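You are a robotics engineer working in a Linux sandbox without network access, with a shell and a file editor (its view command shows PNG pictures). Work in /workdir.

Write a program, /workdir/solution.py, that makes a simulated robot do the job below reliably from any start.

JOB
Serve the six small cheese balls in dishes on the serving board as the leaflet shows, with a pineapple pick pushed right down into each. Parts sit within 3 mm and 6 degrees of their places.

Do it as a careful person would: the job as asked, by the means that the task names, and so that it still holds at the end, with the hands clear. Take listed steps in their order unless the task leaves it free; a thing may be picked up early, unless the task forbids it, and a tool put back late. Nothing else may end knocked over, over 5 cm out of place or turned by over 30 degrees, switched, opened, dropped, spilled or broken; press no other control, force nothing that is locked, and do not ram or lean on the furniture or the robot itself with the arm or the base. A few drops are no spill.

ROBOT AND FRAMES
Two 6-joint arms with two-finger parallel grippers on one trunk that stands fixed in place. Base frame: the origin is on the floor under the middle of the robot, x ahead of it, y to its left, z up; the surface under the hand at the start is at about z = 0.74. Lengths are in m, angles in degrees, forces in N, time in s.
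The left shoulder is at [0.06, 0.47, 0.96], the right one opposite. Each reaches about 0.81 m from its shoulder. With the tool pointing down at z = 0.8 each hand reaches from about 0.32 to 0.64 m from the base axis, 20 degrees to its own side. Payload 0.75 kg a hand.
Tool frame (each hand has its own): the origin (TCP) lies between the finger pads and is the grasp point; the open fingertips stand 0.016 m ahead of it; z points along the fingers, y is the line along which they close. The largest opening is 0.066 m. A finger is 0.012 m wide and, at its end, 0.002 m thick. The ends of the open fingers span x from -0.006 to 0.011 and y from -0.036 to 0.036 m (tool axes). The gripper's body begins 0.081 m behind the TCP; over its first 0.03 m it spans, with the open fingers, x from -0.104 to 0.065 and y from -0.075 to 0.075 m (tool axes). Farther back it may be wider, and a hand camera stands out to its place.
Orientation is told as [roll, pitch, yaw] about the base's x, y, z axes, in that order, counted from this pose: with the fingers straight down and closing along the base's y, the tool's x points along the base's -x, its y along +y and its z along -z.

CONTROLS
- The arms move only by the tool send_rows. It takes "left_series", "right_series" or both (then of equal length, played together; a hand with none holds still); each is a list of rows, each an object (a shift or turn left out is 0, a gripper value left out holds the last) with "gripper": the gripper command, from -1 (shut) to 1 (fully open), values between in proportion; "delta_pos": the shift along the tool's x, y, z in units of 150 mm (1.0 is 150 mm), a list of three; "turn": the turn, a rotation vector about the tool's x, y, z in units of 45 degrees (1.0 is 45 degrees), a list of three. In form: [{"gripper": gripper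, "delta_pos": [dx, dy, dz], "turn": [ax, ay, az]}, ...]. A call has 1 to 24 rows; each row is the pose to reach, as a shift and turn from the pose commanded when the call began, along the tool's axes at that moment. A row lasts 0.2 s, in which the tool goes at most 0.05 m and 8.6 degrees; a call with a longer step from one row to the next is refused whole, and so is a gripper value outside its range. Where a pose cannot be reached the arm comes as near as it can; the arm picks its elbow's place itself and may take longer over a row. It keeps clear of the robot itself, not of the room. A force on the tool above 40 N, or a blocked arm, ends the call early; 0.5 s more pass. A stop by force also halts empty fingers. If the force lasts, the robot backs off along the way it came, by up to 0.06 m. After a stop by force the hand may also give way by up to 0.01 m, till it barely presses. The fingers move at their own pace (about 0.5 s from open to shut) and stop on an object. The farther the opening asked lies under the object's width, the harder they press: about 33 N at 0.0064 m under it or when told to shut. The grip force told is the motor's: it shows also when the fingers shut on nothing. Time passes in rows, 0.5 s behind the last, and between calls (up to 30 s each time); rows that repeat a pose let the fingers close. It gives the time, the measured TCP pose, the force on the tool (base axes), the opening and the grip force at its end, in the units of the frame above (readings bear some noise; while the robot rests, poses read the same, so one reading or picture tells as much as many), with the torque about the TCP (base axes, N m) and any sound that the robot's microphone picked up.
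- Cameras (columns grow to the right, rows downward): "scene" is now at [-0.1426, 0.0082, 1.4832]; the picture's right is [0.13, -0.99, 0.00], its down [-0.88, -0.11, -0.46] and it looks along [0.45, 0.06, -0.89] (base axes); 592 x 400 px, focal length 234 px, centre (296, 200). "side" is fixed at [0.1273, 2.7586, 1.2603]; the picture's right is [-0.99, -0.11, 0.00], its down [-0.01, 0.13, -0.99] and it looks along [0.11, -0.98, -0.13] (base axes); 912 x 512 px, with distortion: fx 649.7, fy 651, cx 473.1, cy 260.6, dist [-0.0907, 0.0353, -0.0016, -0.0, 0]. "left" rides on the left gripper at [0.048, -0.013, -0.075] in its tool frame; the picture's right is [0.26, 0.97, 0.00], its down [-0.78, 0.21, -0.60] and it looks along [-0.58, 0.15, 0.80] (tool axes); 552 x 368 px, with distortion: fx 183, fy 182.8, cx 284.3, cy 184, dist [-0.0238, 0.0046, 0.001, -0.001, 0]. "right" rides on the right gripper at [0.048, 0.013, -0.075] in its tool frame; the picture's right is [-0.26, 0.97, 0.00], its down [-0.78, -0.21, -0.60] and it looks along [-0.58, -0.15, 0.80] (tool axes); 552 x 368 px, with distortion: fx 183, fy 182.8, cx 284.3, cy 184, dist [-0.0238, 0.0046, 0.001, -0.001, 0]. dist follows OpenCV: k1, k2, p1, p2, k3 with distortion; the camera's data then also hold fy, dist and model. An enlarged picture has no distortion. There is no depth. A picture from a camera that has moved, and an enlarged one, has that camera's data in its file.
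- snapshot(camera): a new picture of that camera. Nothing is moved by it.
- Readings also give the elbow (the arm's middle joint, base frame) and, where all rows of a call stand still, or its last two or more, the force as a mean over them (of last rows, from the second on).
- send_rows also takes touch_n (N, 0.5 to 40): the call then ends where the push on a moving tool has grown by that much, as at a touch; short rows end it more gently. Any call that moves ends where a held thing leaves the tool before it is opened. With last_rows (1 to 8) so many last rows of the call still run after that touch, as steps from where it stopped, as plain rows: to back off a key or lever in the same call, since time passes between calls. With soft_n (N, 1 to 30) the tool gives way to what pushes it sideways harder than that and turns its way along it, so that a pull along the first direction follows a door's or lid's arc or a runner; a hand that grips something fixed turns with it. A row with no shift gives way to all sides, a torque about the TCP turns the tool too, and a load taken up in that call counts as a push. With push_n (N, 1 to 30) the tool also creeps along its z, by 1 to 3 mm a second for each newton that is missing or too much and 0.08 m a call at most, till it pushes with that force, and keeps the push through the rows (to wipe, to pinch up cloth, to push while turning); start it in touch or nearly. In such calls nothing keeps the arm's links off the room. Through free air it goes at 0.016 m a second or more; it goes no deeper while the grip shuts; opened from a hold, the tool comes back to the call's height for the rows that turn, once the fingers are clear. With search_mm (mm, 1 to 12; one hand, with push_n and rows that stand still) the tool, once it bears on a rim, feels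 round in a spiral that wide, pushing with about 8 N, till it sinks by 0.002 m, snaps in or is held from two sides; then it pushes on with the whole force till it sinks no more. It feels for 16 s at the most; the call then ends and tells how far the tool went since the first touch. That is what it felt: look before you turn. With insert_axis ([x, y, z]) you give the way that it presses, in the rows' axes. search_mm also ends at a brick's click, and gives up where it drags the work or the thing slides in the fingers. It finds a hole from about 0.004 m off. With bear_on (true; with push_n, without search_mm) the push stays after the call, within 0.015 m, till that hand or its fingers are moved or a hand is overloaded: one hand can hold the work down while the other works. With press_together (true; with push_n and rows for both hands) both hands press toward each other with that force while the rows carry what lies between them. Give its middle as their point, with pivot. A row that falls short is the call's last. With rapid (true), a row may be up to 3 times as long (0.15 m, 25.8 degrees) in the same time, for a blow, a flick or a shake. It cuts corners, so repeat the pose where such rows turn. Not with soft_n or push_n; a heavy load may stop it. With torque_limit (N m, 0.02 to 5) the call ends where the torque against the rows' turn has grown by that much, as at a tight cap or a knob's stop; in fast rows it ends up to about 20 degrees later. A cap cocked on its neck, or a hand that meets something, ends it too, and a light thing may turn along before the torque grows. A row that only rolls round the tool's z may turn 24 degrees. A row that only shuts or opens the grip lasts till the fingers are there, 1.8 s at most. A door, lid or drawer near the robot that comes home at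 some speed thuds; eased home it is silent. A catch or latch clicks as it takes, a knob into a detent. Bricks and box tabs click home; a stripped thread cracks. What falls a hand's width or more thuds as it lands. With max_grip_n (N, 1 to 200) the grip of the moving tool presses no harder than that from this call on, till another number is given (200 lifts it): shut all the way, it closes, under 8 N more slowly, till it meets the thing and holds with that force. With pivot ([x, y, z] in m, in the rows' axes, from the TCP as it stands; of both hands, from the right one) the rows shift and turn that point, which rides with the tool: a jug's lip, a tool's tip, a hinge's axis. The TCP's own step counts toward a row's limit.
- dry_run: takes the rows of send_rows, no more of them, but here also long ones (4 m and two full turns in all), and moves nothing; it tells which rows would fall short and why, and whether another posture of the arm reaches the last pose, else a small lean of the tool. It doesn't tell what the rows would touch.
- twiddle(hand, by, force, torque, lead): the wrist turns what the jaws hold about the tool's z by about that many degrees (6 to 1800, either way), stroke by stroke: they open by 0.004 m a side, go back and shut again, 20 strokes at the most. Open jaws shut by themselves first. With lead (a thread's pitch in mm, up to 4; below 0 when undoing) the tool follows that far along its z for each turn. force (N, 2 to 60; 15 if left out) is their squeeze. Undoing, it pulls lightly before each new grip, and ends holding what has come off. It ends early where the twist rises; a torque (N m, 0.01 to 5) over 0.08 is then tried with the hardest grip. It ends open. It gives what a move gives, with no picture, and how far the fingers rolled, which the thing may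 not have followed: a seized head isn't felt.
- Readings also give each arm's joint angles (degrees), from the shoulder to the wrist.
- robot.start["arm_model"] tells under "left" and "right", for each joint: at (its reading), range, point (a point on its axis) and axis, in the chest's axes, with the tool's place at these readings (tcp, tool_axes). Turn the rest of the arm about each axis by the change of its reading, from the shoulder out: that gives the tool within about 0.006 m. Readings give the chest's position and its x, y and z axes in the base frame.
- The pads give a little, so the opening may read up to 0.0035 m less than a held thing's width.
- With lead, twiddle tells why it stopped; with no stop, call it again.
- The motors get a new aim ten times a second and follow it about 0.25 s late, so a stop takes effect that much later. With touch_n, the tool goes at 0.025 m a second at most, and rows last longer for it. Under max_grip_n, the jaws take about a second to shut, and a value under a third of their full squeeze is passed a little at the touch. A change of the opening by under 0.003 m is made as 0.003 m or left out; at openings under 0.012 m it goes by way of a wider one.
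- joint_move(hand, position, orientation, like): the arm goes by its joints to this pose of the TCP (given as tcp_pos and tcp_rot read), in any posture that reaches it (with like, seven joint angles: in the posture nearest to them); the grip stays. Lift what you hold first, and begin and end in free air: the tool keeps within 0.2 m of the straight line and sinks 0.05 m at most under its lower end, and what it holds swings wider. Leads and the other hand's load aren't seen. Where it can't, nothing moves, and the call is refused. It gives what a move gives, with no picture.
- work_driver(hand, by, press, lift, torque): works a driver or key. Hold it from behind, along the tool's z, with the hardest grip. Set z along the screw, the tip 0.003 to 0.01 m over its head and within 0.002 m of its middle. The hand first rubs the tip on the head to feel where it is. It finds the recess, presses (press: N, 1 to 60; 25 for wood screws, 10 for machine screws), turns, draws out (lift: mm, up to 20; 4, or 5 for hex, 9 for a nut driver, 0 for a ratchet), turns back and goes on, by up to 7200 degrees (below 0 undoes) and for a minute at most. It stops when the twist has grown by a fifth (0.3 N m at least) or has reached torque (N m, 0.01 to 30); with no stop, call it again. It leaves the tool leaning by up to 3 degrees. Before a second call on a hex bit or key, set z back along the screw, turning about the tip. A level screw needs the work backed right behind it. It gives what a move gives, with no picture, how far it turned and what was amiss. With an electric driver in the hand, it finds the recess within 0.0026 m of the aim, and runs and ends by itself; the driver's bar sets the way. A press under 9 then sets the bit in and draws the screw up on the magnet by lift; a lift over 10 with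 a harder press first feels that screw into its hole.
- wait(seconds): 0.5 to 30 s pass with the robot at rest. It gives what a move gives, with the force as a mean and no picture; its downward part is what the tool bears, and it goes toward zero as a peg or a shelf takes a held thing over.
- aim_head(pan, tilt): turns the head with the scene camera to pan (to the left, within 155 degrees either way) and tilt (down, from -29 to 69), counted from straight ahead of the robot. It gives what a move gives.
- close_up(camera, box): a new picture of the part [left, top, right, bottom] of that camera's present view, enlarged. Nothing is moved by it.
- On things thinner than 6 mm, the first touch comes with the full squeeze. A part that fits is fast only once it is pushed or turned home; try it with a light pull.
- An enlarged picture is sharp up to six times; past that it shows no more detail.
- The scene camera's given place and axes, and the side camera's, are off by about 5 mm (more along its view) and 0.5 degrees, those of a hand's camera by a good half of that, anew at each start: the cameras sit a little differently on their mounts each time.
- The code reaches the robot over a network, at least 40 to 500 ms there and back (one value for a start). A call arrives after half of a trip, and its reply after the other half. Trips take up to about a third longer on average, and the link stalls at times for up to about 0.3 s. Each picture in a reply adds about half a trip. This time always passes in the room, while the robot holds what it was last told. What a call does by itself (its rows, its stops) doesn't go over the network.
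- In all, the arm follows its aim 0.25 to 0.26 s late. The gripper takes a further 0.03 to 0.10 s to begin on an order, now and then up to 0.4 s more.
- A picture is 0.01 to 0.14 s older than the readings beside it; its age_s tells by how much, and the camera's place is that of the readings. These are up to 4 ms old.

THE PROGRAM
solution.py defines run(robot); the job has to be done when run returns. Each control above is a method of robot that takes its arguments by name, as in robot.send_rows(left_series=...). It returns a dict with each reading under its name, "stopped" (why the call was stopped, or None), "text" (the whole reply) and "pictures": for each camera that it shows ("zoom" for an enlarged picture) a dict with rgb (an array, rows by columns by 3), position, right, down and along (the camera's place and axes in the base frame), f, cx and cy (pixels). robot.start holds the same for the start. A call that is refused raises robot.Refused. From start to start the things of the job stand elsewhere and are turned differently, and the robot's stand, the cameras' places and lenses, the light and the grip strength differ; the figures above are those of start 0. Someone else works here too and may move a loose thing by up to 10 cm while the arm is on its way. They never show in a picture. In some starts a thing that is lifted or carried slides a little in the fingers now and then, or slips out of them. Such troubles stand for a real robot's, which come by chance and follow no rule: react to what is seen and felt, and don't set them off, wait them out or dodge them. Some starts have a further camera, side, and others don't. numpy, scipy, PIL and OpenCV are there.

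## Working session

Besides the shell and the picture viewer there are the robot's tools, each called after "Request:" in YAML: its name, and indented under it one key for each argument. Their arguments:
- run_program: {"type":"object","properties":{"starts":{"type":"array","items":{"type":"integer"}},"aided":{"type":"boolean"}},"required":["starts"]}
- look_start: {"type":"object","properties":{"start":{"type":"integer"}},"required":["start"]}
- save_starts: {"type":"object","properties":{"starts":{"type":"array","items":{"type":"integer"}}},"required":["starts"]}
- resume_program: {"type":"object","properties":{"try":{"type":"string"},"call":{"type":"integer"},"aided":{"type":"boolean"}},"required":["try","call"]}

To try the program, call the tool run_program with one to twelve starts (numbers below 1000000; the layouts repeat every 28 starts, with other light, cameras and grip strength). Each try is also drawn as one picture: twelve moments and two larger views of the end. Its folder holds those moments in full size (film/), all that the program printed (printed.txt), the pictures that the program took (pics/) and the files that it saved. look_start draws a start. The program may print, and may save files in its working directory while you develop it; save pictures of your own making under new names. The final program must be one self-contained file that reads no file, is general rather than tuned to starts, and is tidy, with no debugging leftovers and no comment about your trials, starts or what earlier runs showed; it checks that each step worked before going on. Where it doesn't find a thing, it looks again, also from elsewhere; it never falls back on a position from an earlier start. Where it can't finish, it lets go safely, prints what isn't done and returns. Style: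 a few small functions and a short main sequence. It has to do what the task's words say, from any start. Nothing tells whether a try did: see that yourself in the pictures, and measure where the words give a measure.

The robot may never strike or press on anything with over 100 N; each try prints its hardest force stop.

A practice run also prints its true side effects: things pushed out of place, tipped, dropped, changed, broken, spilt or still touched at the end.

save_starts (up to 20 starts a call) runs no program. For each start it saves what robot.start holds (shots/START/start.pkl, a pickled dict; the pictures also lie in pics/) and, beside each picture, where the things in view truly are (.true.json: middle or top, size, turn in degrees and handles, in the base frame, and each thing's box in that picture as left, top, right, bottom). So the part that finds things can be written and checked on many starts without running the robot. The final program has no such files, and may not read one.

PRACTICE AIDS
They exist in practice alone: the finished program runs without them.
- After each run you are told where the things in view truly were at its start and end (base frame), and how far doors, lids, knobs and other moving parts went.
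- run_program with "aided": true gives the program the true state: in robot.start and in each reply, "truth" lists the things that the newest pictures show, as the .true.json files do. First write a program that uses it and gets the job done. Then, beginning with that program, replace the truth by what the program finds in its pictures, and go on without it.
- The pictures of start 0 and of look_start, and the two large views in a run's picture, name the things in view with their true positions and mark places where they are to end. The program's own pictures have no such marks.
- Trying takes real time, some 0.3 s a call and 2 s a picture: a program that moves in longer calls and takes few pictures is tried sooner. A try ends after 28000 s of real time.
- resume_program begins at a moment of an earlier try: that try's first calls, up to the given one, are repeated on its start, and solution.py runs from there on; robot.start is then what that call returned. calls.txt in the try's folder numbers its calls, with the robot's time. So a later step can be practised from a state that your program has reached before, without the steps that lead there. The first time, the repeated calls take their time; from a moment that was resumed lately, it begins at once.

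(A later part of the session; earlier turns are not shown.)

```bash
cd /workdir; sed -n 1,480p dev/main.py
```

```text
"""Serves six cheese balls in dishes on the board and pushes a pineapple pick into each.

Everything is found by fitting known outlines to the edges in a picture. The head camera tells roughly where
things are; the hand cameras, calibrated on the board, measure each part, its seat and the result from close by.
Lengths are in metres and angles in radians; a hand's place is the point between the ends of its fingers.
"""
import copy
from collections import Counter, namedtuple
from contextlib import suppress

import cv2
import numpy as np
from scipy.optimize import least_squares
from scipy.spatial.transform import Rotation
from scipy.stats import qmc

X, Y, Z = LEVEL = np.eye(3)
DEGREE = np.pi / 180
FALLEN = 18 * DEGREE  # the tilt from which a part no longer stands
norm = np.linalg.norm


class Trouble(Exception):
    """A step did not work; it is tried again after a fresh look."""


# ---------------------------------------------------------------- geometry

def turn(vector):
    return Rotation.from_rotvec(vector).as_matrix()


def turn_of(matrix):
    return Rotation.from_matrix(matrix).as_rotvec()


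def euler(order, *angles):
    return Rotation.from_euler(order, np.stack(np.broadcast_arrays(*angles), -1)).as_matrix()


def heading(axes):
    return np.arctan2(axes[1, 0], axes[0, 0])


def tilt(axes):
    return np.arccos(np.clip(axes[2, 2], -1, 1))


def tipping(up, most=np.pi):
    """The shortest turn that takes the vertical toward this direction, by at most that angle."""
    hinge = np.cross(Z, up)
    sine = norm(hinge, axis=-1, keepdims=True)
    return turn(hinge / (sine + 1e-12) * np.minimum(np.arctan2(sine, up[..., 2:]), most))


def twist(axes, others):
    """The smallest turn about the vertical that makes these axes square with the others."""
    return (heading(others) - heading(axes) + np.pi / 4) % (np.pi / 2) - np.pi / 4


def fall(axes, least=FALLEN):
    """The turn by which these axes have tipped over; none if it is less than that."""
    return tipping(axes[:, 2]) if tilt(axes) > least else LEVEL


def lattice(*values):
    return np.stack(np.meshgrid(*values, indexing="ij"), -1).reshape(-1, len(values)).astype(float)


def ring(radius, centre):
    angle = np.linspace(0, 2 * np.pi, 72, endpoint=False)
    return centre + radius * np.c_[np.cos(angle), np.sin(angle), 0 * angle]


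def sphere(radius, count=900):
    height, angle = np.linspace(-1, 1, count), 2.39996 * np.arange(count)
    wide = np.sqrt(1 - height**2)
    return radius * np.c_[wide * np.cos(angle), wide * np.sin(angle), height]


# ---------------------------------------------------------------- the things

# A convex cloud of points; the colour direction in which its inside exceeds its surround; the height from which
# its outline counts; whether it is food, which stands out by its hue and hides the food behind it.
Piece = namedtuple("Piece", "cloud tint above food", defaults=[(0, 0, 0), -1.0, False])
Fit = namedtuple("Fit", "place axes quality", defaults=[1.0])

TABLE, BOARD_TOP = 0.740, 0.758
SEATS = lattice([-0.078, 0, 0.078], [-0.038, 0.038], [0])
RECESS = Piece(ring(0.0213, 0))
EDGE = -0.0009 * Z  # the board's edges are rounded
SLAB = Piece(np.r_[lattice(np.linspace(-0.125, 0.125, 26), [-0.08, 0.08], [0]),
                   lattice([-0.125, 0.125], np.linspace(-0.08, 0.08, 17), [0])] + EDGE)
HANDLE = Piece(np.r_[lattice([0.125], [-0.0175, 0.0175], [0]), ring(0.0175, 0.1675 * X)] + EDGE)
LEAFLET = Piece(lattice([0], [-0.21, 0.21], [0, 0.305]) @ turn(20 * DEGREE * Y).T, (0, 0, 1))
RIM = Piece(np.r_[ring(0.0278, 0), ring(0.0278, -0.0012 * Z)], (0, 0, 1))
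BOWL = Piece(np.r_[RIM.cloud, ring(0.019, -0.0168 * Z), ring(0.0178, -0.018 * Z)], RIM.tint)
FLOOR, NESTED = Piece(ring(0.0135, -0.01 * Z)), 0.012 * Z  # inside a dish; how much higher one sits in another
COAT, HOLE = Piece(sphere(0.0185), above=-0.01, food=True), Piece(ring(0.0043, 0.0175 * Z), (0, 0, 1))
CHERRY_UP = 0.0167
CHERRY = Piece(sphere(0.0088) * [1, 1, 0.94] + CHERRY_UP * Z, (0.3, -1, 0), food=True)
CUBE = Piece((lattice([-0.0079, 0.0079], [-0.0079, 0.0079], [-0.0063, 0.0063])[:, None]
              + sphere(0.0011, 40)).reshape(-1, 3), (0.3, 1, -1), food=True)
POINT = Piece(np.r_[ring(0.0016, -0.007 * Z), ring(0.0016, -0.0215 * Z), ring(0.0006, -0.025 * Z)])  # of a pick

# loose, seated: the height of a part's middle (of a dish: its rim; of a pick: its cube) where it is kept and where it
# belongs. foot, top: its extent below and above that. bite: how far the fingers reach past it. entry: a height over
# the seat at which the part is still free. travel: the fingertips' height on the way.
Kind = namedtuple("Kind", "layer shape width opening release squeeze bite loose seated foot top entry travel")
DISH = Kind(0, [RIM], width=0.055, opening=0.066, release=0.066, squeeze=8, bite=0.009,
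            loose=0.758, seated=0.769, foot=0.018, top=0.0, entry=0.012, travel=0.805)
BALL = Kind(1, [COAT, HOLE], width=0.037, opening=0.048, release=0.041, squeeze=4, bite=0.003,
            loose=0.761, seated=0.774, foot=0.015, top=0.018, entry=0.008, travel=0.825)
PICK = Kind(2, [CHERRY, CUBE], width=0.018, opening=0.034, release=0.034, squeeze=15, bite=0.003,
            loose=0.768, seated=0.7985, foot=0.023, top=0.038, entry=0.022, travel=0.875)
RIM_UP, CUBE_UP = DISH.seated - BOARD_TOP, 0.0242  # over the board; over the middle of the ball
SPIKED = PICK._replace(shape=[CHERRY, CUBE, Piece(COAT.cloud - CUBE_UP * Z, above=-0.034, food=True)], seated=0.7992)
HELD_PICK = [CHERRY._replace(tint=(1, -0.75, 0)), CUBE]  # in the hand's shade, an edge of the cube is not the cherry's
LAYERS = [DISH, BALL, PICK]
STEPS = [("dish", DISH, range(6)), ("pecan ball", BALL, (0, 3)), ("chive ball", BALL, (2, 5)),
         ("paprika ball", BALL, (1, 4)), ("pick", PICK, range(6))]
Part = namedtuple("Part", "name kind place axes quality", defaults=[1.0])


def board_shape(dished=(), dishes=SEATS):
    """The board with its empty recesses and with the rims of the dishes on the other seats."""
    seats = [Piece(RIM.cloud + dishes[k] + RIM_UP * Z, RIM.tint) if k in dished else Piece(RECESS.cloud + seat)
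             for k, seat in enumerate(SEATS)]
    return [SLAB, HANDLE] + seats


def about_face(fit):
    return fit._replace(axes=fit.axes * [-1, -1, 1])


def body(kind, place, axes=LEVEL):
    """Points round all of a part."""
    base = ring(kind.width / 4, -0.7 * kind.foot * Z)
    return place + np.vstack([piece.cloud for piece in kind.shape] + [base]) @ axes.T


def home_of(kind, stack):
    """Where a part belongs on a measured stack: between the middles of the recess and the dish."""
    base = stack[0].place[2] - BOARD_TOP if kind is DISH else stack[1].place[2] - DISH.seated
    return np.r_[np.mean([fit.place[:2] for fit in stack[:2]], axis=0), base + kind.seated]


def fingers(width, length):
    ends = np.array([[-0.00485, 0, 0], [0.00485, 0, 0], [0.00485, 0.0026, 0], [-0.00485, 0.0026, 0]])
    slopes = np.array([[-0.343, 0.09, -1], [0.157, 0.09, -1], [0.225, 0.358, -1], [-0.343, 0.358, -1]])
    cloud = np.r_[ends, ends + length * slopes] + width / 2 * Y
    return [Piece(cloud * [1, side, 1], (-1, 0, 0), -0.026) for side in (1, -1)]


# ---------------------------------------------------------------- seeing

SCATTER = 2 * qmc.Halton(8, scramble=False).random(12000) - 1
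FAINT = 0.02


class View:
    """An undistorted picture with its camera, and a mask of where nothing stands in the way."""

    def __init__(self, picture):
        self.rgb = picture["rgb"].astype(np.float32)
        self.eye = np.array(picture["position"])
        self.axes = np.array([picture[key] for key in ("right", "down", "along")]).T
        self.f, self.centre = picture["f"], np.array([picture["cx"], picture["cy"]]) - 0.5
        self.clear = np.zeros(self.rgb.shape[:2], np.float32)
        self.clear[3:-3, 3:-3] = 1
        self.slopes = {}

    def depth(self, points):
        return (points - self.eye) @ self.axes[:, 2]

    def pixels(self, points):
        local = (points - self.eye) @ self.axes
        return self.centre + self.f * local[..., :2] / np.maximum(local[..., 2:], 0.001)

    def at_height(self, point, height):
        """The point at that height which shows where this one does."""
        return self.eye + (point - self.eye) * (height - self.eye[2]) / (point[2] - self.eye[2])

    def box(self, points):
        """The part of the picture, in its own proportions, that holds these points."""
        pixels, size = self.pixels(points), np.array(self.rgb.shape[1::-1])
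        half = size / 2 * np.clip((np.ptp(pixels, axis=0) / size).max(), 0.2, 1)
        middle = np.clip((pixels.min(0) + pixels.max(0)) / 2, half, size - half)
        return np.r_[middle - half, middle + half].tolist()

    def hull(self, points):
        points = points[self.depth(points) > 0.005]
        if len(points) < 3:
            return points
        return points[cv2.convexHull(self.pixels(points).astype(np.float32), returnPoints=False)[:, 0]]

    def without(self, clouds, margin=0.002, solid=True):
        """The same view with these bodies, or just their outlines, masked out."""
        view = copy.copy(self)
        view.clear = self.clear.copy()
        for corners in map(self.hull, clouds):
            if len(corners) > 2:
                polygon = self.pixels(corners).astype(np.int32)
                if solid:
                    cv2.fillConvexPoly(view.clear, polygon, 0)
                cv2.polylines(view.clear, [polygon], True, 0, int(2 * margin * self.f / self.depth(corners).max()) + 1)
        return view

    def suited_to(self, piece):
        """For food, the same view with much of light and shade taken out."""
        view = copy.copy(self)
        if piece.food:
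            view.rgb = (self.rgb + 15) * (120 / (self.rgb.mean(2, keepdims=True) + 15))**0.6
            view.slopes = self.slopes.setdefault("unshaded", {})
        return view

    def trace(self, shape, place, axes, count):
        """About count points along the shape's outlines, with their tangents and tints."""
        loops = [(self.hull(place + piece.cloud @ axes.T), piece) for piece in shape]
        loops = [(np.r_[loop, loop[:1]], piece) for loop, piece in loops if len(loop) > 2]
        runs = [np.r_[0, norm(np.diff(loop, axis=0), axis=1).cumsum()] for loop, _ in loops]
        if not runs:
            raise Trouble("the camera looks elsewhere")
        spacing, rows = sum(run[-1] for run in runs) / count, []
        ranges = [norm(place + axes @ piece.cloud.mean(0) - self.eye) for _, piece in loops]
        for (loop, piece), run, far in zip(loops, runs, ranges):
            marks = np.linspace(0, run[-1], 2 * max(int(run[-1] / spacing), 8) + 1)
            points = np.array([np.interp(marks, run, values) for values in loop.T]).T
            middles, tangents = points[1::2], 0.05 * np.diff(points[::2], axis=0)
            row = np.c_[middles, tangents, np.tile(piece.tint, (len(middles), 1))]
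            shown = (middles - place) @ axes[:, 2] > piece.above
            for (other, cover), near in zip(loops, ranges):
                if piece.food and cover.food and near < far:
                    front = self.pixels(other).astype(np.float32)
                    shown &= [cv2.pointPolygonTest(front, pixel, False) < 0 for pixel in self.pixels(middles).tolist()]
            rows.append(row[shown])
        return np.split(np.vstack(rows), 3, axis=1)

    def normals(self, points, tangents):
        pixels = self.pixels(points)
        ahead = self.pixels(points + tangents) - pixels
        return pixels, ahead[..., ::-1] * [1, -1] / (norm(ahead, axis=-1, keepdims=True) + 1e-9)

    def contrast(self, pixels, normals, tints, blur):
        """The squared colour slope across an outline (none if it runs against the tint) and along it."""
        if blur not in self.slopes:
            soft = cv2.GaussianBlur(self.rgb, (0, 0), blur)
            scale = blur / 8 / (cv2.GaussianBlur(self.rgb.mean(2), (0, 0), 3 * blur + 3) + 15)[..., None]
            self.slopes[blur] = [cv2.Sobel(soft, cv2.CV_32F, *order) * scale for order in ((1, 0), (0, 1))]
        right, down = (sample(slope, pixels) for slope in self.slopes[blur])
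        nx, ny = np.split(normals.astype(np.float32), 2, axis=-1)
        across, along = right * nx + down * ny, right * ny - down * nx
        return (across**2).sum(-1) * ((across * tints).sum(-1) <= 0), (along**2).sum(-1)

    def support(self, points, tangents, tints, blur):
        """How well the picture's edges follow an outline: about 1 if fully, about 0 by chance."""
        pixels, normals = self.normals(points, tangents)
        across, along = self.contrast(pixels, normals, tints, blur)
        seen = sample(self.clear, pixels)
        votes = seen * (across - along) / (across + along + FAINT**2)
        return votes.sum(-1) / (0.8 * seen.sum(-1) + 0.2 * seen.shape[-1])


def sample(image, pixels):
    at = pixels.astype(np.float32).reshape(-1, pixels.shape[-2], 2)
    return cv2.remap(image, at, None, cv2.INTER_LINEAR).reshape(pixels.shape[:-1] + image.shape[2:])


def leeway(*shifts, turns=()):
    """The ways in which a pose may be off, each as far as it can: rows of a shift and a rotation vector."""
    return np.array([np.r_[shift, 0, 0, 0] for shift in shifts] + [np.r_[0, 0, 0, vector] for vector in turns])


def swings(lever, vectors):
    """The leeway of turning about a point from which the lever leads to the pose."""
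    return np.array([np.r_[np.cross(vector, lever), vector] for vector in vectors])


def sway(view, points, middle, spread):
    """How far each way of the spread moves the points in the picture."""
    moved = points + 1e-3 * (spread[:, None, :3] + np.cross(spread[:, None, 3:], points - middle))
    return 1e3 * (view.pixels(moved) - view.pixels(points))


def search(view, shape, guess, spread, grain, count):
    """Moves scattered round the guess, about a grain apart, with their scores: the best first."""
    points, tangents, tints = view.trace(shape, guess.place, guess.axes, count)
    scale = view.f / max(norm(guess.place - view.eye), view.depth(guess.place))
    extents = np.median(norm(sway(view, points, guess.place, spread), axis=-1), axis=1) / (grain * scale)
    tries = int(np.prod(np.maximum(2 * extents, 1))) + 30
    moves = np.r_[np.zeros((1, 6)), SCATTER[:tries, np.argsort(np.argsort(-extents))] @ spread]
    places, turns = guess.place + moves[:, :3], turn(moves[:, 3:])
    back = turns.transpose(0, 2, 1)
    scores = view.support((points - guess.place) @ back + places[:, None], tangents @ back, tints,
                          max(round(1.2 * grain * scale) / 2, 1.0))
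    order = np.argsort(-scores)
    return moves[order], scores[order], max(1.5 * grain * scale, 3)


def refine(view, shape, guess, spread, move, reach):
    """Draws the moved outline onto the nearest edges, in ever narrower windows."""
    weights = np.linalg.lstsq(spread.T, move, rcond=None)[0]
    for window in np.geomspace(reach, 1.5, 6):
        place = guess.place + move[:3]
        points, tangents, tints = view.trace(shape, place, turn(move[3:]) @ guess.axes, 100 + 30 * len(shape))
        pixels, normals = view.normals(points, tangents)
        offsets = np.linspace(-2 * window, 2 * window, 25)
        across, along = view.contrast(pixels[:, None] + offsets[:, None] * normals[:, None], normals[:, None],
                                      tints[:, None], 1.0)
        edge = np.maximum(across - along, 0)
        peak = (edge * np.exp(-(offsets / window)**2)).argmax(1)
        near = edge * np.exp(-0.5 * (offsets - offsets[peak, None])**2)
        misses = near @ offsets / (near.sum(1) + 1e-12)
        trust = sample(view.clear, pixels) * near.max(1) / (near.max(1) + FAINT**2)
        slopes = (sway(view, points, place, spread) * normals).sum(-1)
        change = np.zeros(len(spread))
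        for _ in range(4):
            weighted = slopes * trust / (1 + (2.5 * (misses - change @ slopes) / window)**2)**2
            change = np.linalg.solve(weighted @ slopes.T + 16 * np.eye(len(spread)), weighted @ misses - 16 * weights)
        weights = weights + change
        move = weights @ spread
    place, axes = guess.place + move[:3], turn(move[3:]) @ guess.axes
    return Fit(place, axes, view.support(*view.trace(shape, place, axes, 200), 1.0))


def locate(view, shape, guess, spread, grain=0.0007, keep=4):
    view = view.suited_to(shape[0])
    moves, _, reach = search(view, shape, guess, spread, grain, 80)
    return max((refine(view, shape, guess, spread, move, reach) for move in moves[:keep]), key=lambda fit: fit.quality)


def locate_turned(view, shape, guess, shifts, turns, gain=0.03):
    """Takes a turn against the guess for real only if it fits better by that gain."""
    plain = locate(view, shape, guess, leeway(*shifts))
    turned = locate(view, shape, plain, leeway(*np.multiply(shifts, 0.7), turns=turns), 0.001)
    return turned if turned.quality > plain.quality + gain else plain


def pointed(view, pick, hinge):
    """The pose of a pick, turned about its cube to where its point shows."""
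    view = view.without([pick.place + CUBE.cloud @ pick.axes.T], 0.0004)
    return locate(view, [POINT], pick, leeway(turns=[25 * DEGREE * hinge, 4 * DEGREE * np.cross(hinge, Z)]), 0.0003)


def lying_pick(view, cherry, depth, sag):
    """The likeliest pose of a fallen pick whose cherry shows at that place, give or take a depth and a slope."""
    fits = []
    for axes in euler("ZY", np.arange(0, 360, 30) * DEGREE, np.pi / 2):
        lever, ray = -CHERRY_UP * axes[:, 2], (cherry - view.eye) / norm(cherry - view.eye)
        spread = np.r_[leeway(0.003 * X, 0.003 * Y, depth * ray),
                       swings(lever, [20 * DEGREE * Z, sag * axes[:, 1], sag * axes[:, 2]])]
        fits.append(locate(view, PICK.shape, Fit(cherry + lever, axes), spread, 0.0012, 1))
    return max(fits, key=lambda fit: fit.quality)


def tipped_dish(view, middle, likely=Z):
    """The pose of a dish that shows about there, turned any way; in doubt, the one that opens the likely way."""
    ray, fits = (middle - view.eye) / norm(middle - view.eye), []
    for axes in tipping(sphere(1, 40) + 1e-6):
        lever = DISH.foot / 2 * axes[:, 2]
        spread = np.r_[leeway(0.02 * X, 0.02 * Y, 0.012 * ray), swings(lever, 20 * DEGREE * axes.T[:2])]
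        fits.append(locate(view, [RIM, BOWL], Fit(middle + lever, axes), spread, 0.002, 2))

    def merit(fit):
        floor = view.support(*view.trace([FLOOR], fit.place, fit.axes, 40), 1.0) * (fit.axes[:, 2] @ ray < -0.7)
        return fit.quality + 0.15 * floor - 0.05 * norm(fit.axes[:, 2] - likely)
    return max(fits, key=merit)


def ball_axes(view, centre, before=LEVEL):
    """How a ball lies, by its grey hole; if that does not show though the top does, it faces away."""
    toward = (view.eye - centre) / norm(view.eye - centre)
    ups = np.array([up for up in sphere(1, 4000) if up @ toward > 0.35])
    disc = np.r_[HOLE.cloud[::3] * [0.7, 0.7, 1], HOLE.cloud[::6] * [0.3, 0.3, 1]]
    logs = np.log(sample(view.rgb, view.pixels(centre + disc @ tipping(ups).transpose(0, 2, 1))) + 20)
    grey = np.sort(logs[..., 2] - logs[..., :2].max(-1))[:, :len(disc) // 2].mean(1)
    grey += 0.12 * (ups @ before[:, 2] > np.cos(FALLEN)) - np.median(grey)
    shown = grey.max() > 0.36
    if not sample(view.clear, view.pixels(centre + disc)).all() or not shown and tilt(before) > FALLEN:
        return before
    return fall(tipping(ups[grey.argmax()] if shown else -toward, 80 * DEGREE))


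def table_cells(view, spacing, height):
    """A lattice of the places on the table that show in a view."""
    cells = lattice(np.arange(0.16, 0.9, spacing), np.arange(-0.594, 0.6, spacing), [height])
    return cells[(sample(view.clear, view.pixels(cells)) > 0) & (view.depth(cells) > 0.05)]


def spot(view, piece, height, least):
    """All places on the table where the piece shows at that height, the clearest first."""
    view, fits = view.suited_to(piece), []
    spread, grain = leeway(0.021 * X, 0.021 * Y), 0.0015 if piece is CHERRY else 0.002
    for place in table_cells(view, 0.036, height):
        moves, scores, reach = search(view, [piece], Fit(place, LEVEL), spread, grain, 24)
        if scores[0] > 0.7 * least:
            fits.append(refine(view, [piece], Fit(place, LEVEL), spread, moves[0], reach))
    return distinct([fit for fit in fits if fit.quality > least], 0.9 * np.ptp(piece.cloud[:, 0]))


def pale_spots(view):
    """The places on the table that are much paler than what lies round them, the clearest first."""
    cells = table_cells(view, 0.008, BOARD_TOP)
    pallor = view.clear * np.log((view.rgb[..., 2] + 5)**2 / (view.rgb[..., 0] + 5))
    inside, outside = (sample(pallor, view.pixels(cells[:, None] + ring(r, 0) @ view.axes.T)) for r in (0.009, 0.037))
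    gains = inside.mean(1) - np.maximum(np.quantile(outside, 0.85, axis=1), np.median(inside))
    return distinct([Fit(cell, LEVEL, gain) for cell, gain in zip(cells, gains) if gain > 0.4], 0.04)


def distinct(fits, apart):
    kept = []
    for fit in sorted(fits, key=lambda fit: -fit.quality):
        if all(norm(fit.place - other.place) > apart for other in kept):
            kept.append(fit)
    return kept


def colours(view, centre, radius):
    """The logarithms of the colours that a round body shows."""
    disc = np.vstack([ring(share * radius, 0) for share in (0.25, 0.45, 0.65)]) @ view.axes.T
    return np.log(sample(view.rgb, view.pixels(centre + disc)) + 5)


def name_of(view, kind, fit):
    """What the colours at a pose say it is; None if it is no part of that kind."""
    logs = colours(view, fit.place + (-DISH.foot / 2, 0, CHERRY_UP)[kind.layer] * fit.axes[:, 2], kind.width / 2)
    red, green, blue = np.median(logs, axis=0)
    if kind is DISH:
        return "dish" if red - blue < 0.5 and green > 4 else None
    if kind is PICK:
        return "pick" if red - green > 0.7 else None
    if red - green < -0.05 and green - blue > 0.3:
        return "chive ball"
    if red - green > 0.75:
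        return "paprika ball"
    greens = logs[:, 1].reshape(3, -1)
    speckle = np.median(np.abs(greens - (np.roll(greens, 5, 1) + np.roll(greens, -5, 1)) / 2))
    return "pecan ball" if red - blue > 0.35 and speckle > 0.06 else None


def handle_vote(view, board):
    """Above nil if the picture shows the handle at the board's head rather than at its foot."""
    sides = lattice(np.linspace(0.13, 0.17, 15), [-0.0175, 0.0175], [0]) @ board.axes.T
    tangents = np.tile(1e-4 * board.axes[:, 0], (len(sides), 1))
    head, foot = (view.support(board.place + way * sides, tangents, 0 * tangents, 1.5) for way in (1, -1))
    return head - foot


def find_board(view, dished):
    """Tries the board round the clearest recesses and dishes, at every heading."""
    seeds = spot(view, RECESS, BOARD_TOP, 0.6)[:5]
    if dished:
        seeds += [Fit(fit.place * [1, 1, 0] + BOARD_TOP * Z, LEVEL) for fit in spot(view, RIM, DISH.seated, 0.4)[:8]]
    shape, best = board_shape(dished), Fit(None, None, 0.0)
    for seed in seeds:
        for seat in SEATS:
            shifted = [piece._replace(cloud=piece.cloud - seat) for piece in shape]
            fit = locate(view, shifted, seed, leeway(0.002 * X, 0.002 * Y, turns=[np.pi * Z]), 0.002, 1)
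            if fit.quality > best.quality:
                best = Fit(fit.place - fit.axes @ seat, fit.axes, fit.quality)
    return best


# ---------------------------------------------------------------- the arms

SHOULDERS = {"left": np.array([0.06, 0.47, 0.96]), "right": np.array([0.06, -0.47, 0.96])}
UPPER, FORE, HAND, TIP = np.hypot(0.3, 0.06), 0.3, 0.2, np.array([0.002, 0, 0.017])
FULL_REACH = 0.71  # along the table, from the shoulder
DOWN, WRIST_TO_TOOL = np.diag([-1.0, 1, -1]), np.array([[0, 0, 1.0], [0, 1, 0], [-1, 0, 0]])
# How far each joint stays off its aim under a unit load, when it has turned backward and forward.
LAGS = DEGREE * np.array([[0.17, 1.77, 0.70, 0.17, 0.25, 0.14], [-0.18, 0.28, 0.07, -0.16, -0.12, -0.15]])
SAG = LAGS.mean(0)
GIVE = DEGREE * np.array([0.25, 0.33, 0.3, 0.6, 0.6, 0.6])  # how far each joint yields to one newton metre
ERROR_SIZES = np.r_[DEGREE * np.array([1, 1, 1, 3, 3, 3, 0.5, 0.5, 0.5]), 0.015, 0.015, 0.005]


def attitude(yaw, lean):
    """The hand's axes with the fingers leaning out of the vertical toward yaw."""
    return euler("ZY", yaw, -lean) @ DOWN
```

```bash
cd /workdir; sed -n 480,960p dev/main.py
```

```text
def forward(q):
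    """The TCP, from the shoulder, and the hand's axes at these joint angles."""
    upper, fore = euler("ZY", q[0], q[1]), euler("ZY", q[0], q[1] + q[2])
    axes = fore @ euler("XYX", *q[3:]) @ WRIST_TO_TOOL
    return UPPER * upper[:, 0] + FORE * fore[:, 0] + HAND * axes[:, 2], axes


def burden(q):
    """The load on each joint."""
    fore = np.cos(q[1] + q[2])
    return np.array([1, np.cos(q[1]) + 0.55 * fore, 0.25 + fore, 1, 1, 1])


def arm_angles(place, point):
    """Swing, lift and elbow that bring a point, given in the forearm's frame, to a place."""
    (x, y, z), (ahead, aside, up) = place.T, point.T
    out, length = np.sqrt(np.maximum(x**2 + y**2 - aside**2, 1e-6)), np.hypot(ahead, up)
    bend = np.arccos(np.clip((out**2 + z**2 - UPPER**2 - length**2) / (2 * UPPER * length), -1, 1))
    lift = -np.arctan2(z, out) - np.arctan2(length * np.sin(bend), UPPER + length * np.cos(bend))
    return np.stack([np.arctan2(y, x) - np.arctan2(aside, out), lift, bend + np.arctan2(up, ahead)], -1)


def inverse(place, axes):
    q = arm_angles(place - HAND * axes[..., 2], FORE * X)
    wrist = np.swapaxes(euler("ZY", q[..., 0], q[..., 1] + q[..., 2]), -1, -2) @ axes @ WRIST_TO_TOOL.T
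    return np.concatenate([q, Rotation.from_matrix(wrist).as_euler("XYX")], -1)


class Arm:
    """One arm, moved by where its fingertips truly are, with its joints' sag and friction made up for."""

    def __init__(self, robot, side, on_snap):
        self.robot, self.side, self.shoulder, self.on_snap = robot, side, SHOULDERS[side], on_snap
        self.errors = np.zeros(12)  # joint offsets, turn of the camera, shift against the head camera
        self.aim, self.parked = None, False
        self.load = self.lean = self.source = None  # the held part in the hand's frame, its upright lean, its origin
        self.note(robot.start)
        self.lens = View(robot.start["pictures"][side])
        place, axes = forward(self.q)
        self.mount = axes.T @ (self.lens.eye - self.shoulder - place), axes.T @ self.lens.axes
        self.eye = self.mount[0] - TIP

    def pose(self, q, errors):
        place, axes = forward(q + errors[:6])
        return self.shoulder + errors[9:] + place + axes @ TIP, axes

    def camera(self, q, errors):
        place, axes = self.pose(q, errors)
        axes = axes @ turn(errors[6:9])
        return place + axes @ self.eye, axes @ self.mount[1]

    def joints(self, place, axes):
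        return inverse(place - axes @ TIP - self.shoulder - self.errors[9:], axes) - self.errors[:6]

    def grasp_point(self, kind, place, axes):
        """Where the fingertips go to hold a part; at the end of the arm's reach they bite only half as deep."""
        far = norm((place - self.shoulder)[:2]) > FULL_REACH
        return place + kind.bite / (2 if far else 1) * axes[..., 2]

    def settle(self, tcp, axes):
        self.q = inverse(tcp - self.shoulder, axes)
        self.place, self.axes = self.pose(self.q, self.errors)

    def note(self, reply):
        self.width = reply[self.side + "_grip_width"]
        self.settle(np.array(reply[self.side + "_tcp_pos"]),
                    euler("xyz", *np.radians(reply[self.side + "_tcp_rot"])) @ DOWN)

    def look(self, points=None, mask=True):
        """A picture, enlarged to these points, with the fingers masked out."""
        self.lens.eye, self.lens.axes = self.camera(self.q, self.errors)
        box = [0, 0, *self.lens.rgb.shape[1::-1]] if points is None else self.lens.box(points)
        view = View(self.robot.close_up(camera=self.side, box=box)["pictures"]["zoom"])
        axes = view.axes @ self.mount[1].T
        self.settle(view.eye - axes @ self.mount[0], axes)
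        view.eye, view.axes = self.camera(self.q, self.errors)
        return view.without([self.place + piece.cloud @ self.axes.T for piece in fingers(self.width, 0.075) if mask])

    def send(self, aims, width=None, **options):
        place, axes = self.aim
        moves = np.array([np.r_[axes.T @ (p - place) / 0.15, turn_of(axes.T @ a) / (45 * DEGREE)] for p, a in aims])
        shares = np.linspace(0, 1, int(norm(moves[0]) / 0.18) + 2)[1:-1]  # a long first row is split up
        rows = [{"delta_pos": move[:3], "turn": move[3:]} for move in np.r_[np.outer(shares, moves[0]), moves].tolist()]
        if width:
            rows[0]["gripper"] = min(width / 0.033 - 1, 1)
        reply = self.robot.send_rows(**{self.side + "_series": rows}, **options)
        self.note(reply)
        self.aim = aims[-1]
        if "snap" in (reply.get("heard") or ""):
            self.on_snap(self.place)
        if self.load and ("left the tool" in (reply["stopped"] or "") or self.width < self.load.kind.width - 0.005):
            self.load, reply["stopped"] = None, reply["stopped"] or "the part has slipped out"
        if reply["stopped"] or "out of reach" in reply["text"]:
            self.aim = forward(self.q - SAG * burden(self.q))
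            raise Trouble(reply["stopped"] or "the hand cannot go there")

    def grip(self, width, **options):
        self.send([self.aim], width, **options)

    def let_go(self, width):
        self.load = None
        self.grip(width)
        self.rise(self.place[2] + 0.045)

    def path(self, place, axes, count):
        """Joint angles along the straight line to a pose; the wrist's joints turn evenly, so it never locks."""
        t = np.linspace(0, 1, count + 1)[:, None]
        share, offsets = t * t * (3 - 2 * t), self.errors[:6]
        wrist = (self.q + offsets + share * (self.joints(place, axes) - self.q))[:, 3:]
        tips = FORE * X + euler("XYX", *wrist.T) @ WRIST_TO_TOOL @ (HAND * Z + TIP)
        places = self.place + share * (place - self.place) - self.shoulder - self.errors[9:]
        return np.c_[arm_angles(places, tips), wrist] - offsets

    def step(self, place, axes, pace=0.025):
        """One move, each joint aimed ahead by its lag."""
        attitudes = Rotation.from_matrix([forward(q)[1] for q in self.path(place, axes, 20)])
        spin = 20 * (attitudes[:-1].inv() * attitudes[1:]).magnitude().max()
        path = self.path(place, axes, int(max(1.5 * norm(place - self.place) / pace, spin / 0.09)) + 1)
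        rates = np.diff(path, axis=0)
        moving = np.abs(rates).sum(0) > DEGREE * np.array([0.025, 0.03, 0.04, 0.1, 0.1, 0.1])
        lags = np.where(moving, np.where(rates > 0, LAGS[1], LAGS[0]), SAG)
        rows = [*zip(path, np.r_[lags[:1], lags]), *[(path[-1], lags[-1])] * 2, (path[-1], SAG)]
        aims = [forward(q - lag * burden(q)) for q, lag in rows]
        self.parked = False
        for first in range(0, len(aims), 19):
            self.send(aims[first:first + 19])

    def press(self, place, axes, force):
        """Bears straight down at a pose with that force; aiming lower would also push sideways."""
        q = self.joints(place, axes)
        sinks = np.array([place[2] - self.pose(q + 1e-4 * unit, self.errors)[0][2] for unit in np.eye(6)]) / 1e-4
        lags = np.where(np.abs(sinks) > 0.03, np.where(sinks > 0, LAGS[1], LAGS[0]), SAG) * burden(q)
        self.send([forward(q - lags + GIVE * sinks * force * share) for share in (0.6, 0.7, 0.8, 0.9, 1, 1)])

    def go(self, place, axes, within=0.003, tries=4, pace=0.025):
        """Moves until the readings are within that distance of the place."""
        lead = np.zeros(3)
        for _ in range(tries):
            aligned = norm(turn_of(self.axes.T @ axes)) < DEGREE
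            if aligned and norm((place - self.place) * [1, 1, 0.7]) < within:
                return
            self.step(place + lead, self.axes if aligned else axes, pace)
            lead = np.clip(lead + 0.4 * (place - self.place), -0.003, 0.003)
        if norm(place - self.place) > 2 * within + 0.004:
            raise Trouble("the hand does not get there")

    def rise(self, height):
        if self.place[2] < height - 0.005:
            self.step(self.place + (height - self.place[2]) * Z, self.axes, pace=0.015)

    def travel(self, place, axes, height):
        """Up to the height, across, and down to the place."""
        if norm((place - self.place)[:2]) > 0.03:
            self.rise(height)
            self.step(np.r_[place[:2], max(height, place[2])], axes)
        self.go(place, axes, within=0.004)

    def park(self):
        if self.parked:
            return
        place = self.shoulder + [0.24, 0, 0.09]
        if self.aim is not None:
            self.rise(0.88)
            self.step(place, attitude(0, 0))
        self.note(self.robot.joint_move(hand=self.side, position=place.tolist(), orientation=[0, 0, 0],
                                        like=[0, -20, 0, 115, 0, 80, 0]))
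        self.aim, self.parked = (place - self.shoulder, attitude(0, 0)), True

    def find_fingertips(self):
        """Learns where the camera sits against the fingers."""
        shape = fingers(self.width, 0.03)
        around = self.place + lattice([-0.015, 0.015], [-0.055, 0.055], [-0.02, 0.01]) @ self.axes.T
        fit = locate(self.look(around, mask=False), shape, Fit(self.place, self.axes), leeway(*0.011 * LEVEL), 0.0012)
        if fit.quality > 0.6:
            self.eye = self.eye - self.axes.T @ (fit.place - self.place)
        return fit.quality > 0.6

    def learn(self, sightings, board):
        """Solves for the arm's errors from the board's poses in the camera's frame."""
        def misfit(scaled):
            rows = [scaled]
            for q, place, axes in sightings:
                eye, frame = self.camera(q, scaled * ERROR_SIZES)
                rows += [(eye + frame @ place - board.place) / 0.0007,
                         turn_of(frame @ axes @ board.axes.T) / (0.25 * DEGREE)]
            return np.concatenate(rows)
        result = least_squares(misfit, self.errors / ERROR_SIZES, loss="soft_l1", f_scale=2)
        self.errors = result.x * ERROR_SIZES
        self.place, self.axes = self.pose(self.q, self.errors)
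        return np.abs(result.fun[12:]).reshape(-1, 6).max(1)


# ---------------------------------------------------------------- choosing postures

LEANS, ALL_LEANS = DEGREE * np.arange(-50, 51, 5), DEGREE * np.arange(-130, 131, 10)
STEEP = -32 * DEGREE  # a pick held at a lean below this is only set into its ball, at any yaw, and then taken anew
END_ON = 7 * DEGREE  # a pick held at a lean below this hides its point behind its cube
EDGE_ON = 42 * DEGREE  # a dish held at a lean above this shows too flat to be aimed at its recess
LOWEST = DEGREE * np.array([-110, -170, 17, -135, 12, -160])
HIGHEST = DEGREE * np.array([110, -8.5, 158, 135, 115, 160])
EASY = DEGREE * np.array([10, 6.5, 28, 60, 15, 40])
GRIPPER = np.r_[lattice(np.linspace(-0.106, 0.063, 5), np.linspace(-0.075, 0.075, 7), [-0.098, -0.128]),
                lattice([-0.035, 0.035], [-0.035, 0.035], [-0.217]), lattice([0], [-0.04, 0.04], [0])]
ROBOT_FRONT, ROBOT_TOP = 0.183, 0.895
SKEW = 0.2  # the slope of a dish's rim from one finger to the other at which it can no longer be held
HOPELESS = 100
MOST_MOVES, MOST_TROUBLES = 90, 8  # in all; in a row
Move = namedtuple("Move", "cost arm part lean seat goal")


def barrier(margin, easy):
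    """A cost that is nil while the margin is easy and hopeless once it is gone."""
    return 3 * np.clip(1 - margin / easy, 0, None)**2 + HOPELESS * (margin < 0)


class Job:
    def __init__(self, robot):
        self.robot, self.arms = robot, [Arm(robot, side, self.note_snap) for side in SHOULDERS]
        self.board = self.leaflet = self.lens = None
        self.handle_votes = 0.0
        self.layers = [0] * len(SEATS)  # how many parts are checked and done on each seat
        self.dishes = SEATS.copy()  # where they stand on the board, within the play of their recesses
        self.parts = []  # the other parts as last seen, the surest first
        self.checks, self.absences, self.snapped = Counter(), Counter(), set()
        self.mistaken = []  # places where no part was after all
        self.vacated, self.rack = [], []  # places that dishes and balls have left; that picks have left
        self.troubles, self.goal = 0, None
        self.chance = np.random.default_rng(0)

    def seat(self, index, kind):
        return (self.board.place + self.board.axes @ SEATS[index]) * [1, 1, 0] + kind.seated * Z

    def seat_under(self, place, within=0.012):
        return next((k for k in range(len(SEATS)) if norm((self.seat(k, DISH) - place)[:2]) < within), None)

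    def origin(self, part):
        """The seat on which a part is the next layer, if any."""
        seat = self.seat_under(part.place)
        return seat if seat is not None and self.layers[seat] == part.kind.layer else None

    def off_board(self, places):
        """How far these places are outside the board and its handle."""
        local = ((places - self.board.place) @ self.board.axes)[..., :2]
        slab, handle = np.abs(local) - [0.125, 0.08], np.abs(local - [0.125, 0]) - [0.06, 0.0175]
        return np.minimum(slab.max(-1), handle.max(-1))

    def on_board(self, place):
        return self.off_board(place) < 0.005

    def note_snap(self, place):
        self.snapped |= {self.seat_under(place)} - {None}

    def standing(self):
        """The kind and place of every part that is known to stand somewhere."""
        done = [(kind, self.seat(k, kind)) for k, count in enumerate(self.layers) for kind in LAYERS[:count]]
        return done + [(part.kind, part.place) for part in self.parts]

    def strain(self, arm, places, axes):
        """How awkward these hand poses are for the joints, and how near they bring the gripper to anything."""
        q = arm.joints(places, axes)
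        cost = barrier(np.minimum(q - LOWEST, HIGHEST - q), EASY).sum(1)
        points = places[:, None] + GRIPPER @ axes.transpose(0, 2, 1)
        front = np.maximum(points[:, :-2, 0] - arm.errors[9] - ROBOT_FRONT, points[:, :-2, 2] - ROBOT_TOP)
        ahead, aside, up = np.moveaxis((points - self.leaflet.place) @ self.leaflet.axes, -1, 0)
        leaflet = np.maximum(0.36 * up - ahead, np.abs(aside) - 0.21)
        cost += barrier(front.min(1), 0.015) + barrier(leaflet.min(1) + 0.01, 0.045)
        gaps = points[:, :-2, 2] - BOARD_TOP
        for kind, place in self.standing():
            near = norm(points[:, :-2, :2] - place[:2], axis=-1) < kind.width / 2 + 0.02
            gaps = np.where(near, np.minimum(gaps, points[:, :-2, 2] - place[2] - kind.top), gaps)
        return cost + barrier(gaps.min(1) - 0.004, 0.02)

    def crowding(self, kind, place, ends):
        """How near these fingertips, round a part at that place, come to other parts and to the board's side."""
        gaps = [norm((ends - other)[..., :2], axis=-1) - neighbour.width / 2
                for neighbour, other in self.standing() if norm((other - place)[:2]) > 0.02]
        gap = np.min(gaps + [self.off_board(ends) + self.on_board(place)], axis=(0, 2))
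        return 8 * np.clip(1 - gap / 0.012, 0, 1)

    def postures(self, arm, kind, place, axes, leans=LEANS, putting=False):
        """For each lean that it has once the part is upright, the cost and the axes of the best hand to hold it."""
        outward = np.arctan2(*(place - arm.shoulder)[1::-1])
        lean, count = lattice(leans, np.arange(-18, 18)).T
        yaw = 10 * DEGREE * count + twist(turn(outward * Z), fall(axes).T @ axes)
        hands = fall(axes) @ attitude(outward + yaw, lean)
        tips = arm.grasp_point(kind, place, hands)
        high = arm.joints(tips * [1, 1, 0] + kind.travel * Z, hands)
        cost = self.strain(arm, tips, hands) + barrier(np.minimum(high - LOWEST, HIGHEST - high), EASY / 2).sum(1)
        cost += HOPELESS * ((kind is PICK) & (count % 9 > 0) & ~(putting & (lean < STEEP)))
        cost += HOPELESS * (kind is DISH and putting) * (lean > EDGE_ON)
        cost += self.crowding(kind, place, tips[:, None] + kind.opening / 2 * hands[:, None, :, 1] * [[-1], [1]])
        cost += barrier(0.3 - np.abs(hands[:, 2, 1]), 0.3) + 0.5 * yaw**2
        cost += (kind is DISH) * barrier(SKEW - 0.05 - np.abs(hands[..., 1] @ axes[:, 2]), 0.12)
        cost += ((np.arctan2(-hands[:, 2, 0], -hands[:, 2, 2]) / DEGREE - 22) / (12 if kind is PICK else 20))**2
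        cost = (cost + self.chance.random(len(cost)) * min(self.troubles, 3)).reshape(len(leans), -1)
        return cost.min(1), hands.reshape(*cost.shape, 3, 3)[np.arange(len(leans)), cost.argmin(1)]

    def putting(self, arm, kind, seat):
        """For each lean, the cost of holding a part over a seat."""
        return self.postures(arm, kind, self.seat(seat, kind), self.board.axes, putting=True)[0]

    def holder(self):
        return next((arm for arm in self.arms if arm.load), None)

    def moves(self, kind, parts, waiting):
        """For each waiting seat that can be served, the best move: straight there or by way of another seat."""
        holder, taken = self.holder(), {self.seat_under(part.place) for part in self.parts}
        free = [k for k, count in enumerate(self.layers) if count == kind.layer and k not in taken]
        staying = self.snapped | {k for k, layer in self.checks if layer == kind.layer}
        puts = {(arm, k): self.putting(arm, kind, k) for arm in self.arms for k in set(free) | set(waiting)}
        if holder:
            takes = [(holder, holder.load, None, np.where(LEANS == holder.lean, 0, HOPELESS))]
        else:
            takes = [(arm, part, self.origin(part), self.postures(arm, kind, part.place, part.axes)[0])
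                     for arm in self.arms for part in parts]

        def options(goal):
            detours = {via: 2 + min((puts[arm, via] + puts[arm, goal]).min() for arm in self.arms)
                       for via in free if goal in free}
            for seat, further in {**detours, goal: 0}.items():
                for arm, part, origin, cost in takes:
                    if origin == seat or seat in free and origin not in staying:
                        costs = cost + puts[arm, seat] + further
                        yield Move(costs.min(), arm, part, LEANS[costs.argmin()], seat, goal)

        best = [min(options(goal), key=lambda move: move.cost, default=None) for goal in waiting]
        return sorted((move for move in best if move and move.cost < HOPELESS), key=lambda move: move.cost)

    def choose(self, kind, parts, waiting):
        """A fallen part goes first, to its easiest seat; then the seat that was begun, or else the hardest one."""
        fallen = [part for part in parts if tilt(part.axes) > FALLEN and not self.holder()]
        moves = self.moves(kind, fallen, waiting)[:1] if fallen else self.moves(kind, parts, waiting)
        return next((move for move in moves if move.goal == self.goal), moves[-1] if moves else None)

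    def clearings(self, part):
        """Clear places for a part: the vacated ones, and for a pick, as nothing else is left, those by the board."""
        middle = lattice(np.arange(0.28, 0.6, 0.07), np.arange(-0.12, 0.13, 0.08), [BALL.loose - BALL.foot])
        places = self.vacated + [place for place in middle if part.kind is PICK and self.off_board(place) > 0.04]
        others = self.rack + [place for _, place in self.standing() if place is not part.place]
        height = part.kind.foot if tilt(part.axes) < 6 * DEGREE else part.kind.width / 2
        return [place + height * Z for place in places if all(norm((place - other)[:2]) > 0.06 for other in others)]

    def shifts(self, part):
        """The ways to lay a part on a clear place: cost, arm, lean, and the part's turn and place there."""
        kind, free = part.kind, [k for k, count in enumerate(self.layers) if count == part.kind.layer]
        puts = {arm: np.min([self.putting(arm, kind, k) for k in free], axis=0) for arm in self.arms}
        for arm in self.arms:
            costs, hands = self.postures(arm, kind, part.place, part.axes, ALL_LEANS)
            for place in self.clearings(part) if costs.min() < HOPELESS else []:
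                for spin in turn(np.arange(0, 360, 30)[:, None] * DEGREE * Z):
                    laying = self.strain(arm, place[None], spin @ hands[None, costs.argmin()])[0]
                    if laying < HOPELESS:
                        onward = [self.postures(one, kind, place, spin @ part.axes)[0] + puts[one] for one in self.arms]
                        yield costs.min() + laying + np.min(onward), arm, ALL_LEANS[costs.argmin()], spin, place

    # ------------------------------------------------------------ finding things

    def park(self, but=None):
        for arm in self.arms:
            if arm is not but:
                arm.park()

    def head_view(self, *points):
        return View(self.robot.close_up(camera="scene", box=self.lens.box(np.array(points)))["pictures"]["zoom"])

    def table_view(self, y):
        return self.head_view([0.19, y, TABLE], [0.84, y, TABLE])

    def hand_views(self):
        """Pictures from high up, of what the robot's own front hides from its head."""
        for x, y, lean in ((0.3, 0.3, -25), (0.33, 0.08, -10), (0.5, 0.25, 5)):
            for arm in self.arms:
                self.park(but=arm)
                place = np.array([x, y * np.sign(arm.shoulder[1]), 0.97])
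                arm.travel(place, attitude(np.arctan2(*(place - arm.shoulder)[1::-1]) / 2, lean * DEGREE), 0.97)
                yield arm.look()

    def dished(self):
        return [k for k, count in enumerate(self.layers) if count]

    def find_board(self):
        self.park()
        for y in (0.03, 0.2, -0.15):
            view = self.table_view(y)
            fit = find_board(view, self.dished())
            if fit.quality > 0.4:
                ahead = fit.axes[:, 0] @ self.board.axes[:, 0] if self.board else handle_vote(view, fit)
                self.board = fit if ahead > 0 else about_face(fit)
                return
        raise Trouble("the board is not found")

    def find_dishes(self):
        """Tells by the board's outline how the dishes stand in their recesses, and if another has fallen into one."""
        self.find_board()
        view = self.head_view(*self.board.place + ring(0.19, 0))
        view = view.without([body(kind, place) for kind, place in self.standing() if kind is not DISH])
        spread = leeway(0.004 * X, 0.004 * Y, 0.02 * (self.board.place - view.eye), turns=[2 * DEGREE * Z])
        dishes = [body(DISH, self.seat(k, DISH)) for k in self.dished()]
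        board = locate(view.without(dishes, 0.003), [SLAB, HANDLE], self.board, spread)
        for k in self.dished():
            guess = Fit(board.place + board.axes @ SEATS[k] + RIM_UP * Z, LEVEL)
            fit = locate(view, DISH.shape, guess, leeway(0.004 * X, 0.004 * Y))
            self.dishes[k] = SEATS[k] + (min(fit.quality, board.quality) > 0.5) * (fit.place - guess.place) @ board.axes
            if self.layers[k] == 1 and fit.quality < 0.8:
                upper = locate(view, DISH.shape, Fit(guess.place + NESTED, LEVEL),
                               leeway(0.003 * X, 0.003 * Y, turns=15 * DEGREE * LEVEL[:2]))
                if upper.quality > max(fit.quality + 0.15, 0.75):
                    self.parts.append(Part("dish", DISH, self.seat(k, DISH) + NESTED, LEVEL))

    def poses(self, view, kind, fit):
        """The poses that a part which shows like that may have: on a seat, where it is kept, or where it fell."""
        raised = view.at_height(fit.place, kind.seated)
        if kind is not PICK:
            return [fit._replace(place=raised) if self.on_board(raised) else fit]
        low, high = (view.at_height(fit.place + CHERRY_UP * Z, floor + PICK.width / 2) for floor in (TABLE, BOARD_TOP))
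        lying = [lying_pick(view, cherry, 0.001, DEGREE) for cherry in ([high] if self.on_board(high) else [low, high])]
        poses = [pose._replace(quality=pose.quality - doubt) for pose, doubt in zip(lying, (0.08, 0.2))]
        seated = self.seat_under(raised) is not None
        if seated or not self.on_board(fit.place):
            spread = leeway(0.001 * X, 0.001 * Y, turns=[45 * DEGREE * Z])
            poses.append(locate(view, PICK.shape, Fit(raised, LEVEL) if seated else fit, spread, 0.0005))
        return poses

    def foreign(self, kind, place):
        """Whether what seems to be at that place is printed on the leaflet, or is food beyond the work place."""
        ahead, aside, _ = (place - self.leaflet.place) @ self.leaflet.axes
        return ahead > 0 and abs(aside) < 0.22 + 0.2 * ahead or kind is not DISH and abs(place[1]) > 0.555

    def credit(self, fit):
        return fit.quality - 0.25 * sum(norm(fit.place - place) < 0.01 for place in self.mistaken)

    def parts_in(self, view, kind):
        """The parts of a kind that show in a view and are not done yet."""
        for seen in spot(view, kind.shape[0], kind.loose, (0.6, 0.42, 0.33)[kind.layer]):
            name = name_of(view, kind, seen)
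            seat = self.seat_under(view.at_height(seen.place, kind.seated), 0.025 if kind is BALL else 0.012)
            if name and not self.foreign(kind, seen.place) and (seat is None or self.layers[seat] == kind.layer):
                fit = max(self.poses(view, kind, seen), key=self.credit)
                if (self.credit(fit) if seat is None else fit.quality) > 0.35:
                    yield Part(name, kind, fit.place, fit.axes, self.credit(fit))

    def tipped_dishes_in(self, view):
        """The dishes in a view that lean on something."""
        view = view.without([body(kind, place) for kind, place in self.standing()], 0.004)
        spots = [fit.place for fit in pale_spots(view) if not self.foreign(DISH, fit.place)]
        for fit in (tipped_dish(view, place) for place in spots[:3]):
            if self.credit(fit) > 0.65 and name_of(view, DISH, fit):
                yield Part("dish", DISH, fit.place, fit.axes, self.credit(fit))

    def knows(self, name):
        return self.holder() or any(part.name == name for part in self.parts)

    def survey(self, name, kind):
        """Finds the board and the parts afresh; if none shows, looks with the hands as well."""
        def add(view):
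            for part in self.parts_in(view, kind):
                if all(norm((part.place - other.place)[:2]) > 0.028 for other in self.parts):
                    self.parts.append(part)
            if kind is DISH and len(self.dished()) + len(self.parts) + bool(self.holder()) < len(SEATS):
                self.parts += self.tipped_dishes_in(view)
            self.parts.sort(key=lambda part: -part.quality)
            return self.knows(name)

        self.parts = []
        self.find_dishes()
        if not [add(self.table_view(y)) for y in (0.33, -0.28)][-1] and not any(map(add, self.hand_views())):
            self.mistaken = []
            raise Trouble(f"no {name} is found")

    # ------------------------------------------------------------ calibration

    def sight_board(self, arm, yaw, lean, height):
        """Looks at the board from one attitude; gives the joint angles and the board's pose before the camera."""
        toward = (self.board.place - arm.shoulder) * [1, 1, 0]
        axes = attitude(np.arctan2(toward[1], toward[0]) + yaw, lean)
        places = self.board.place + height * Z - np.linspace(0, 0.4, 21)[:, None] * toward
        costs = self.strain(arm, places, np.tile(axes, (len(places), 1, 1))) + np.linspace(0, 6, 21)
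        if costs.min() > HOPELESS:
            return None
```

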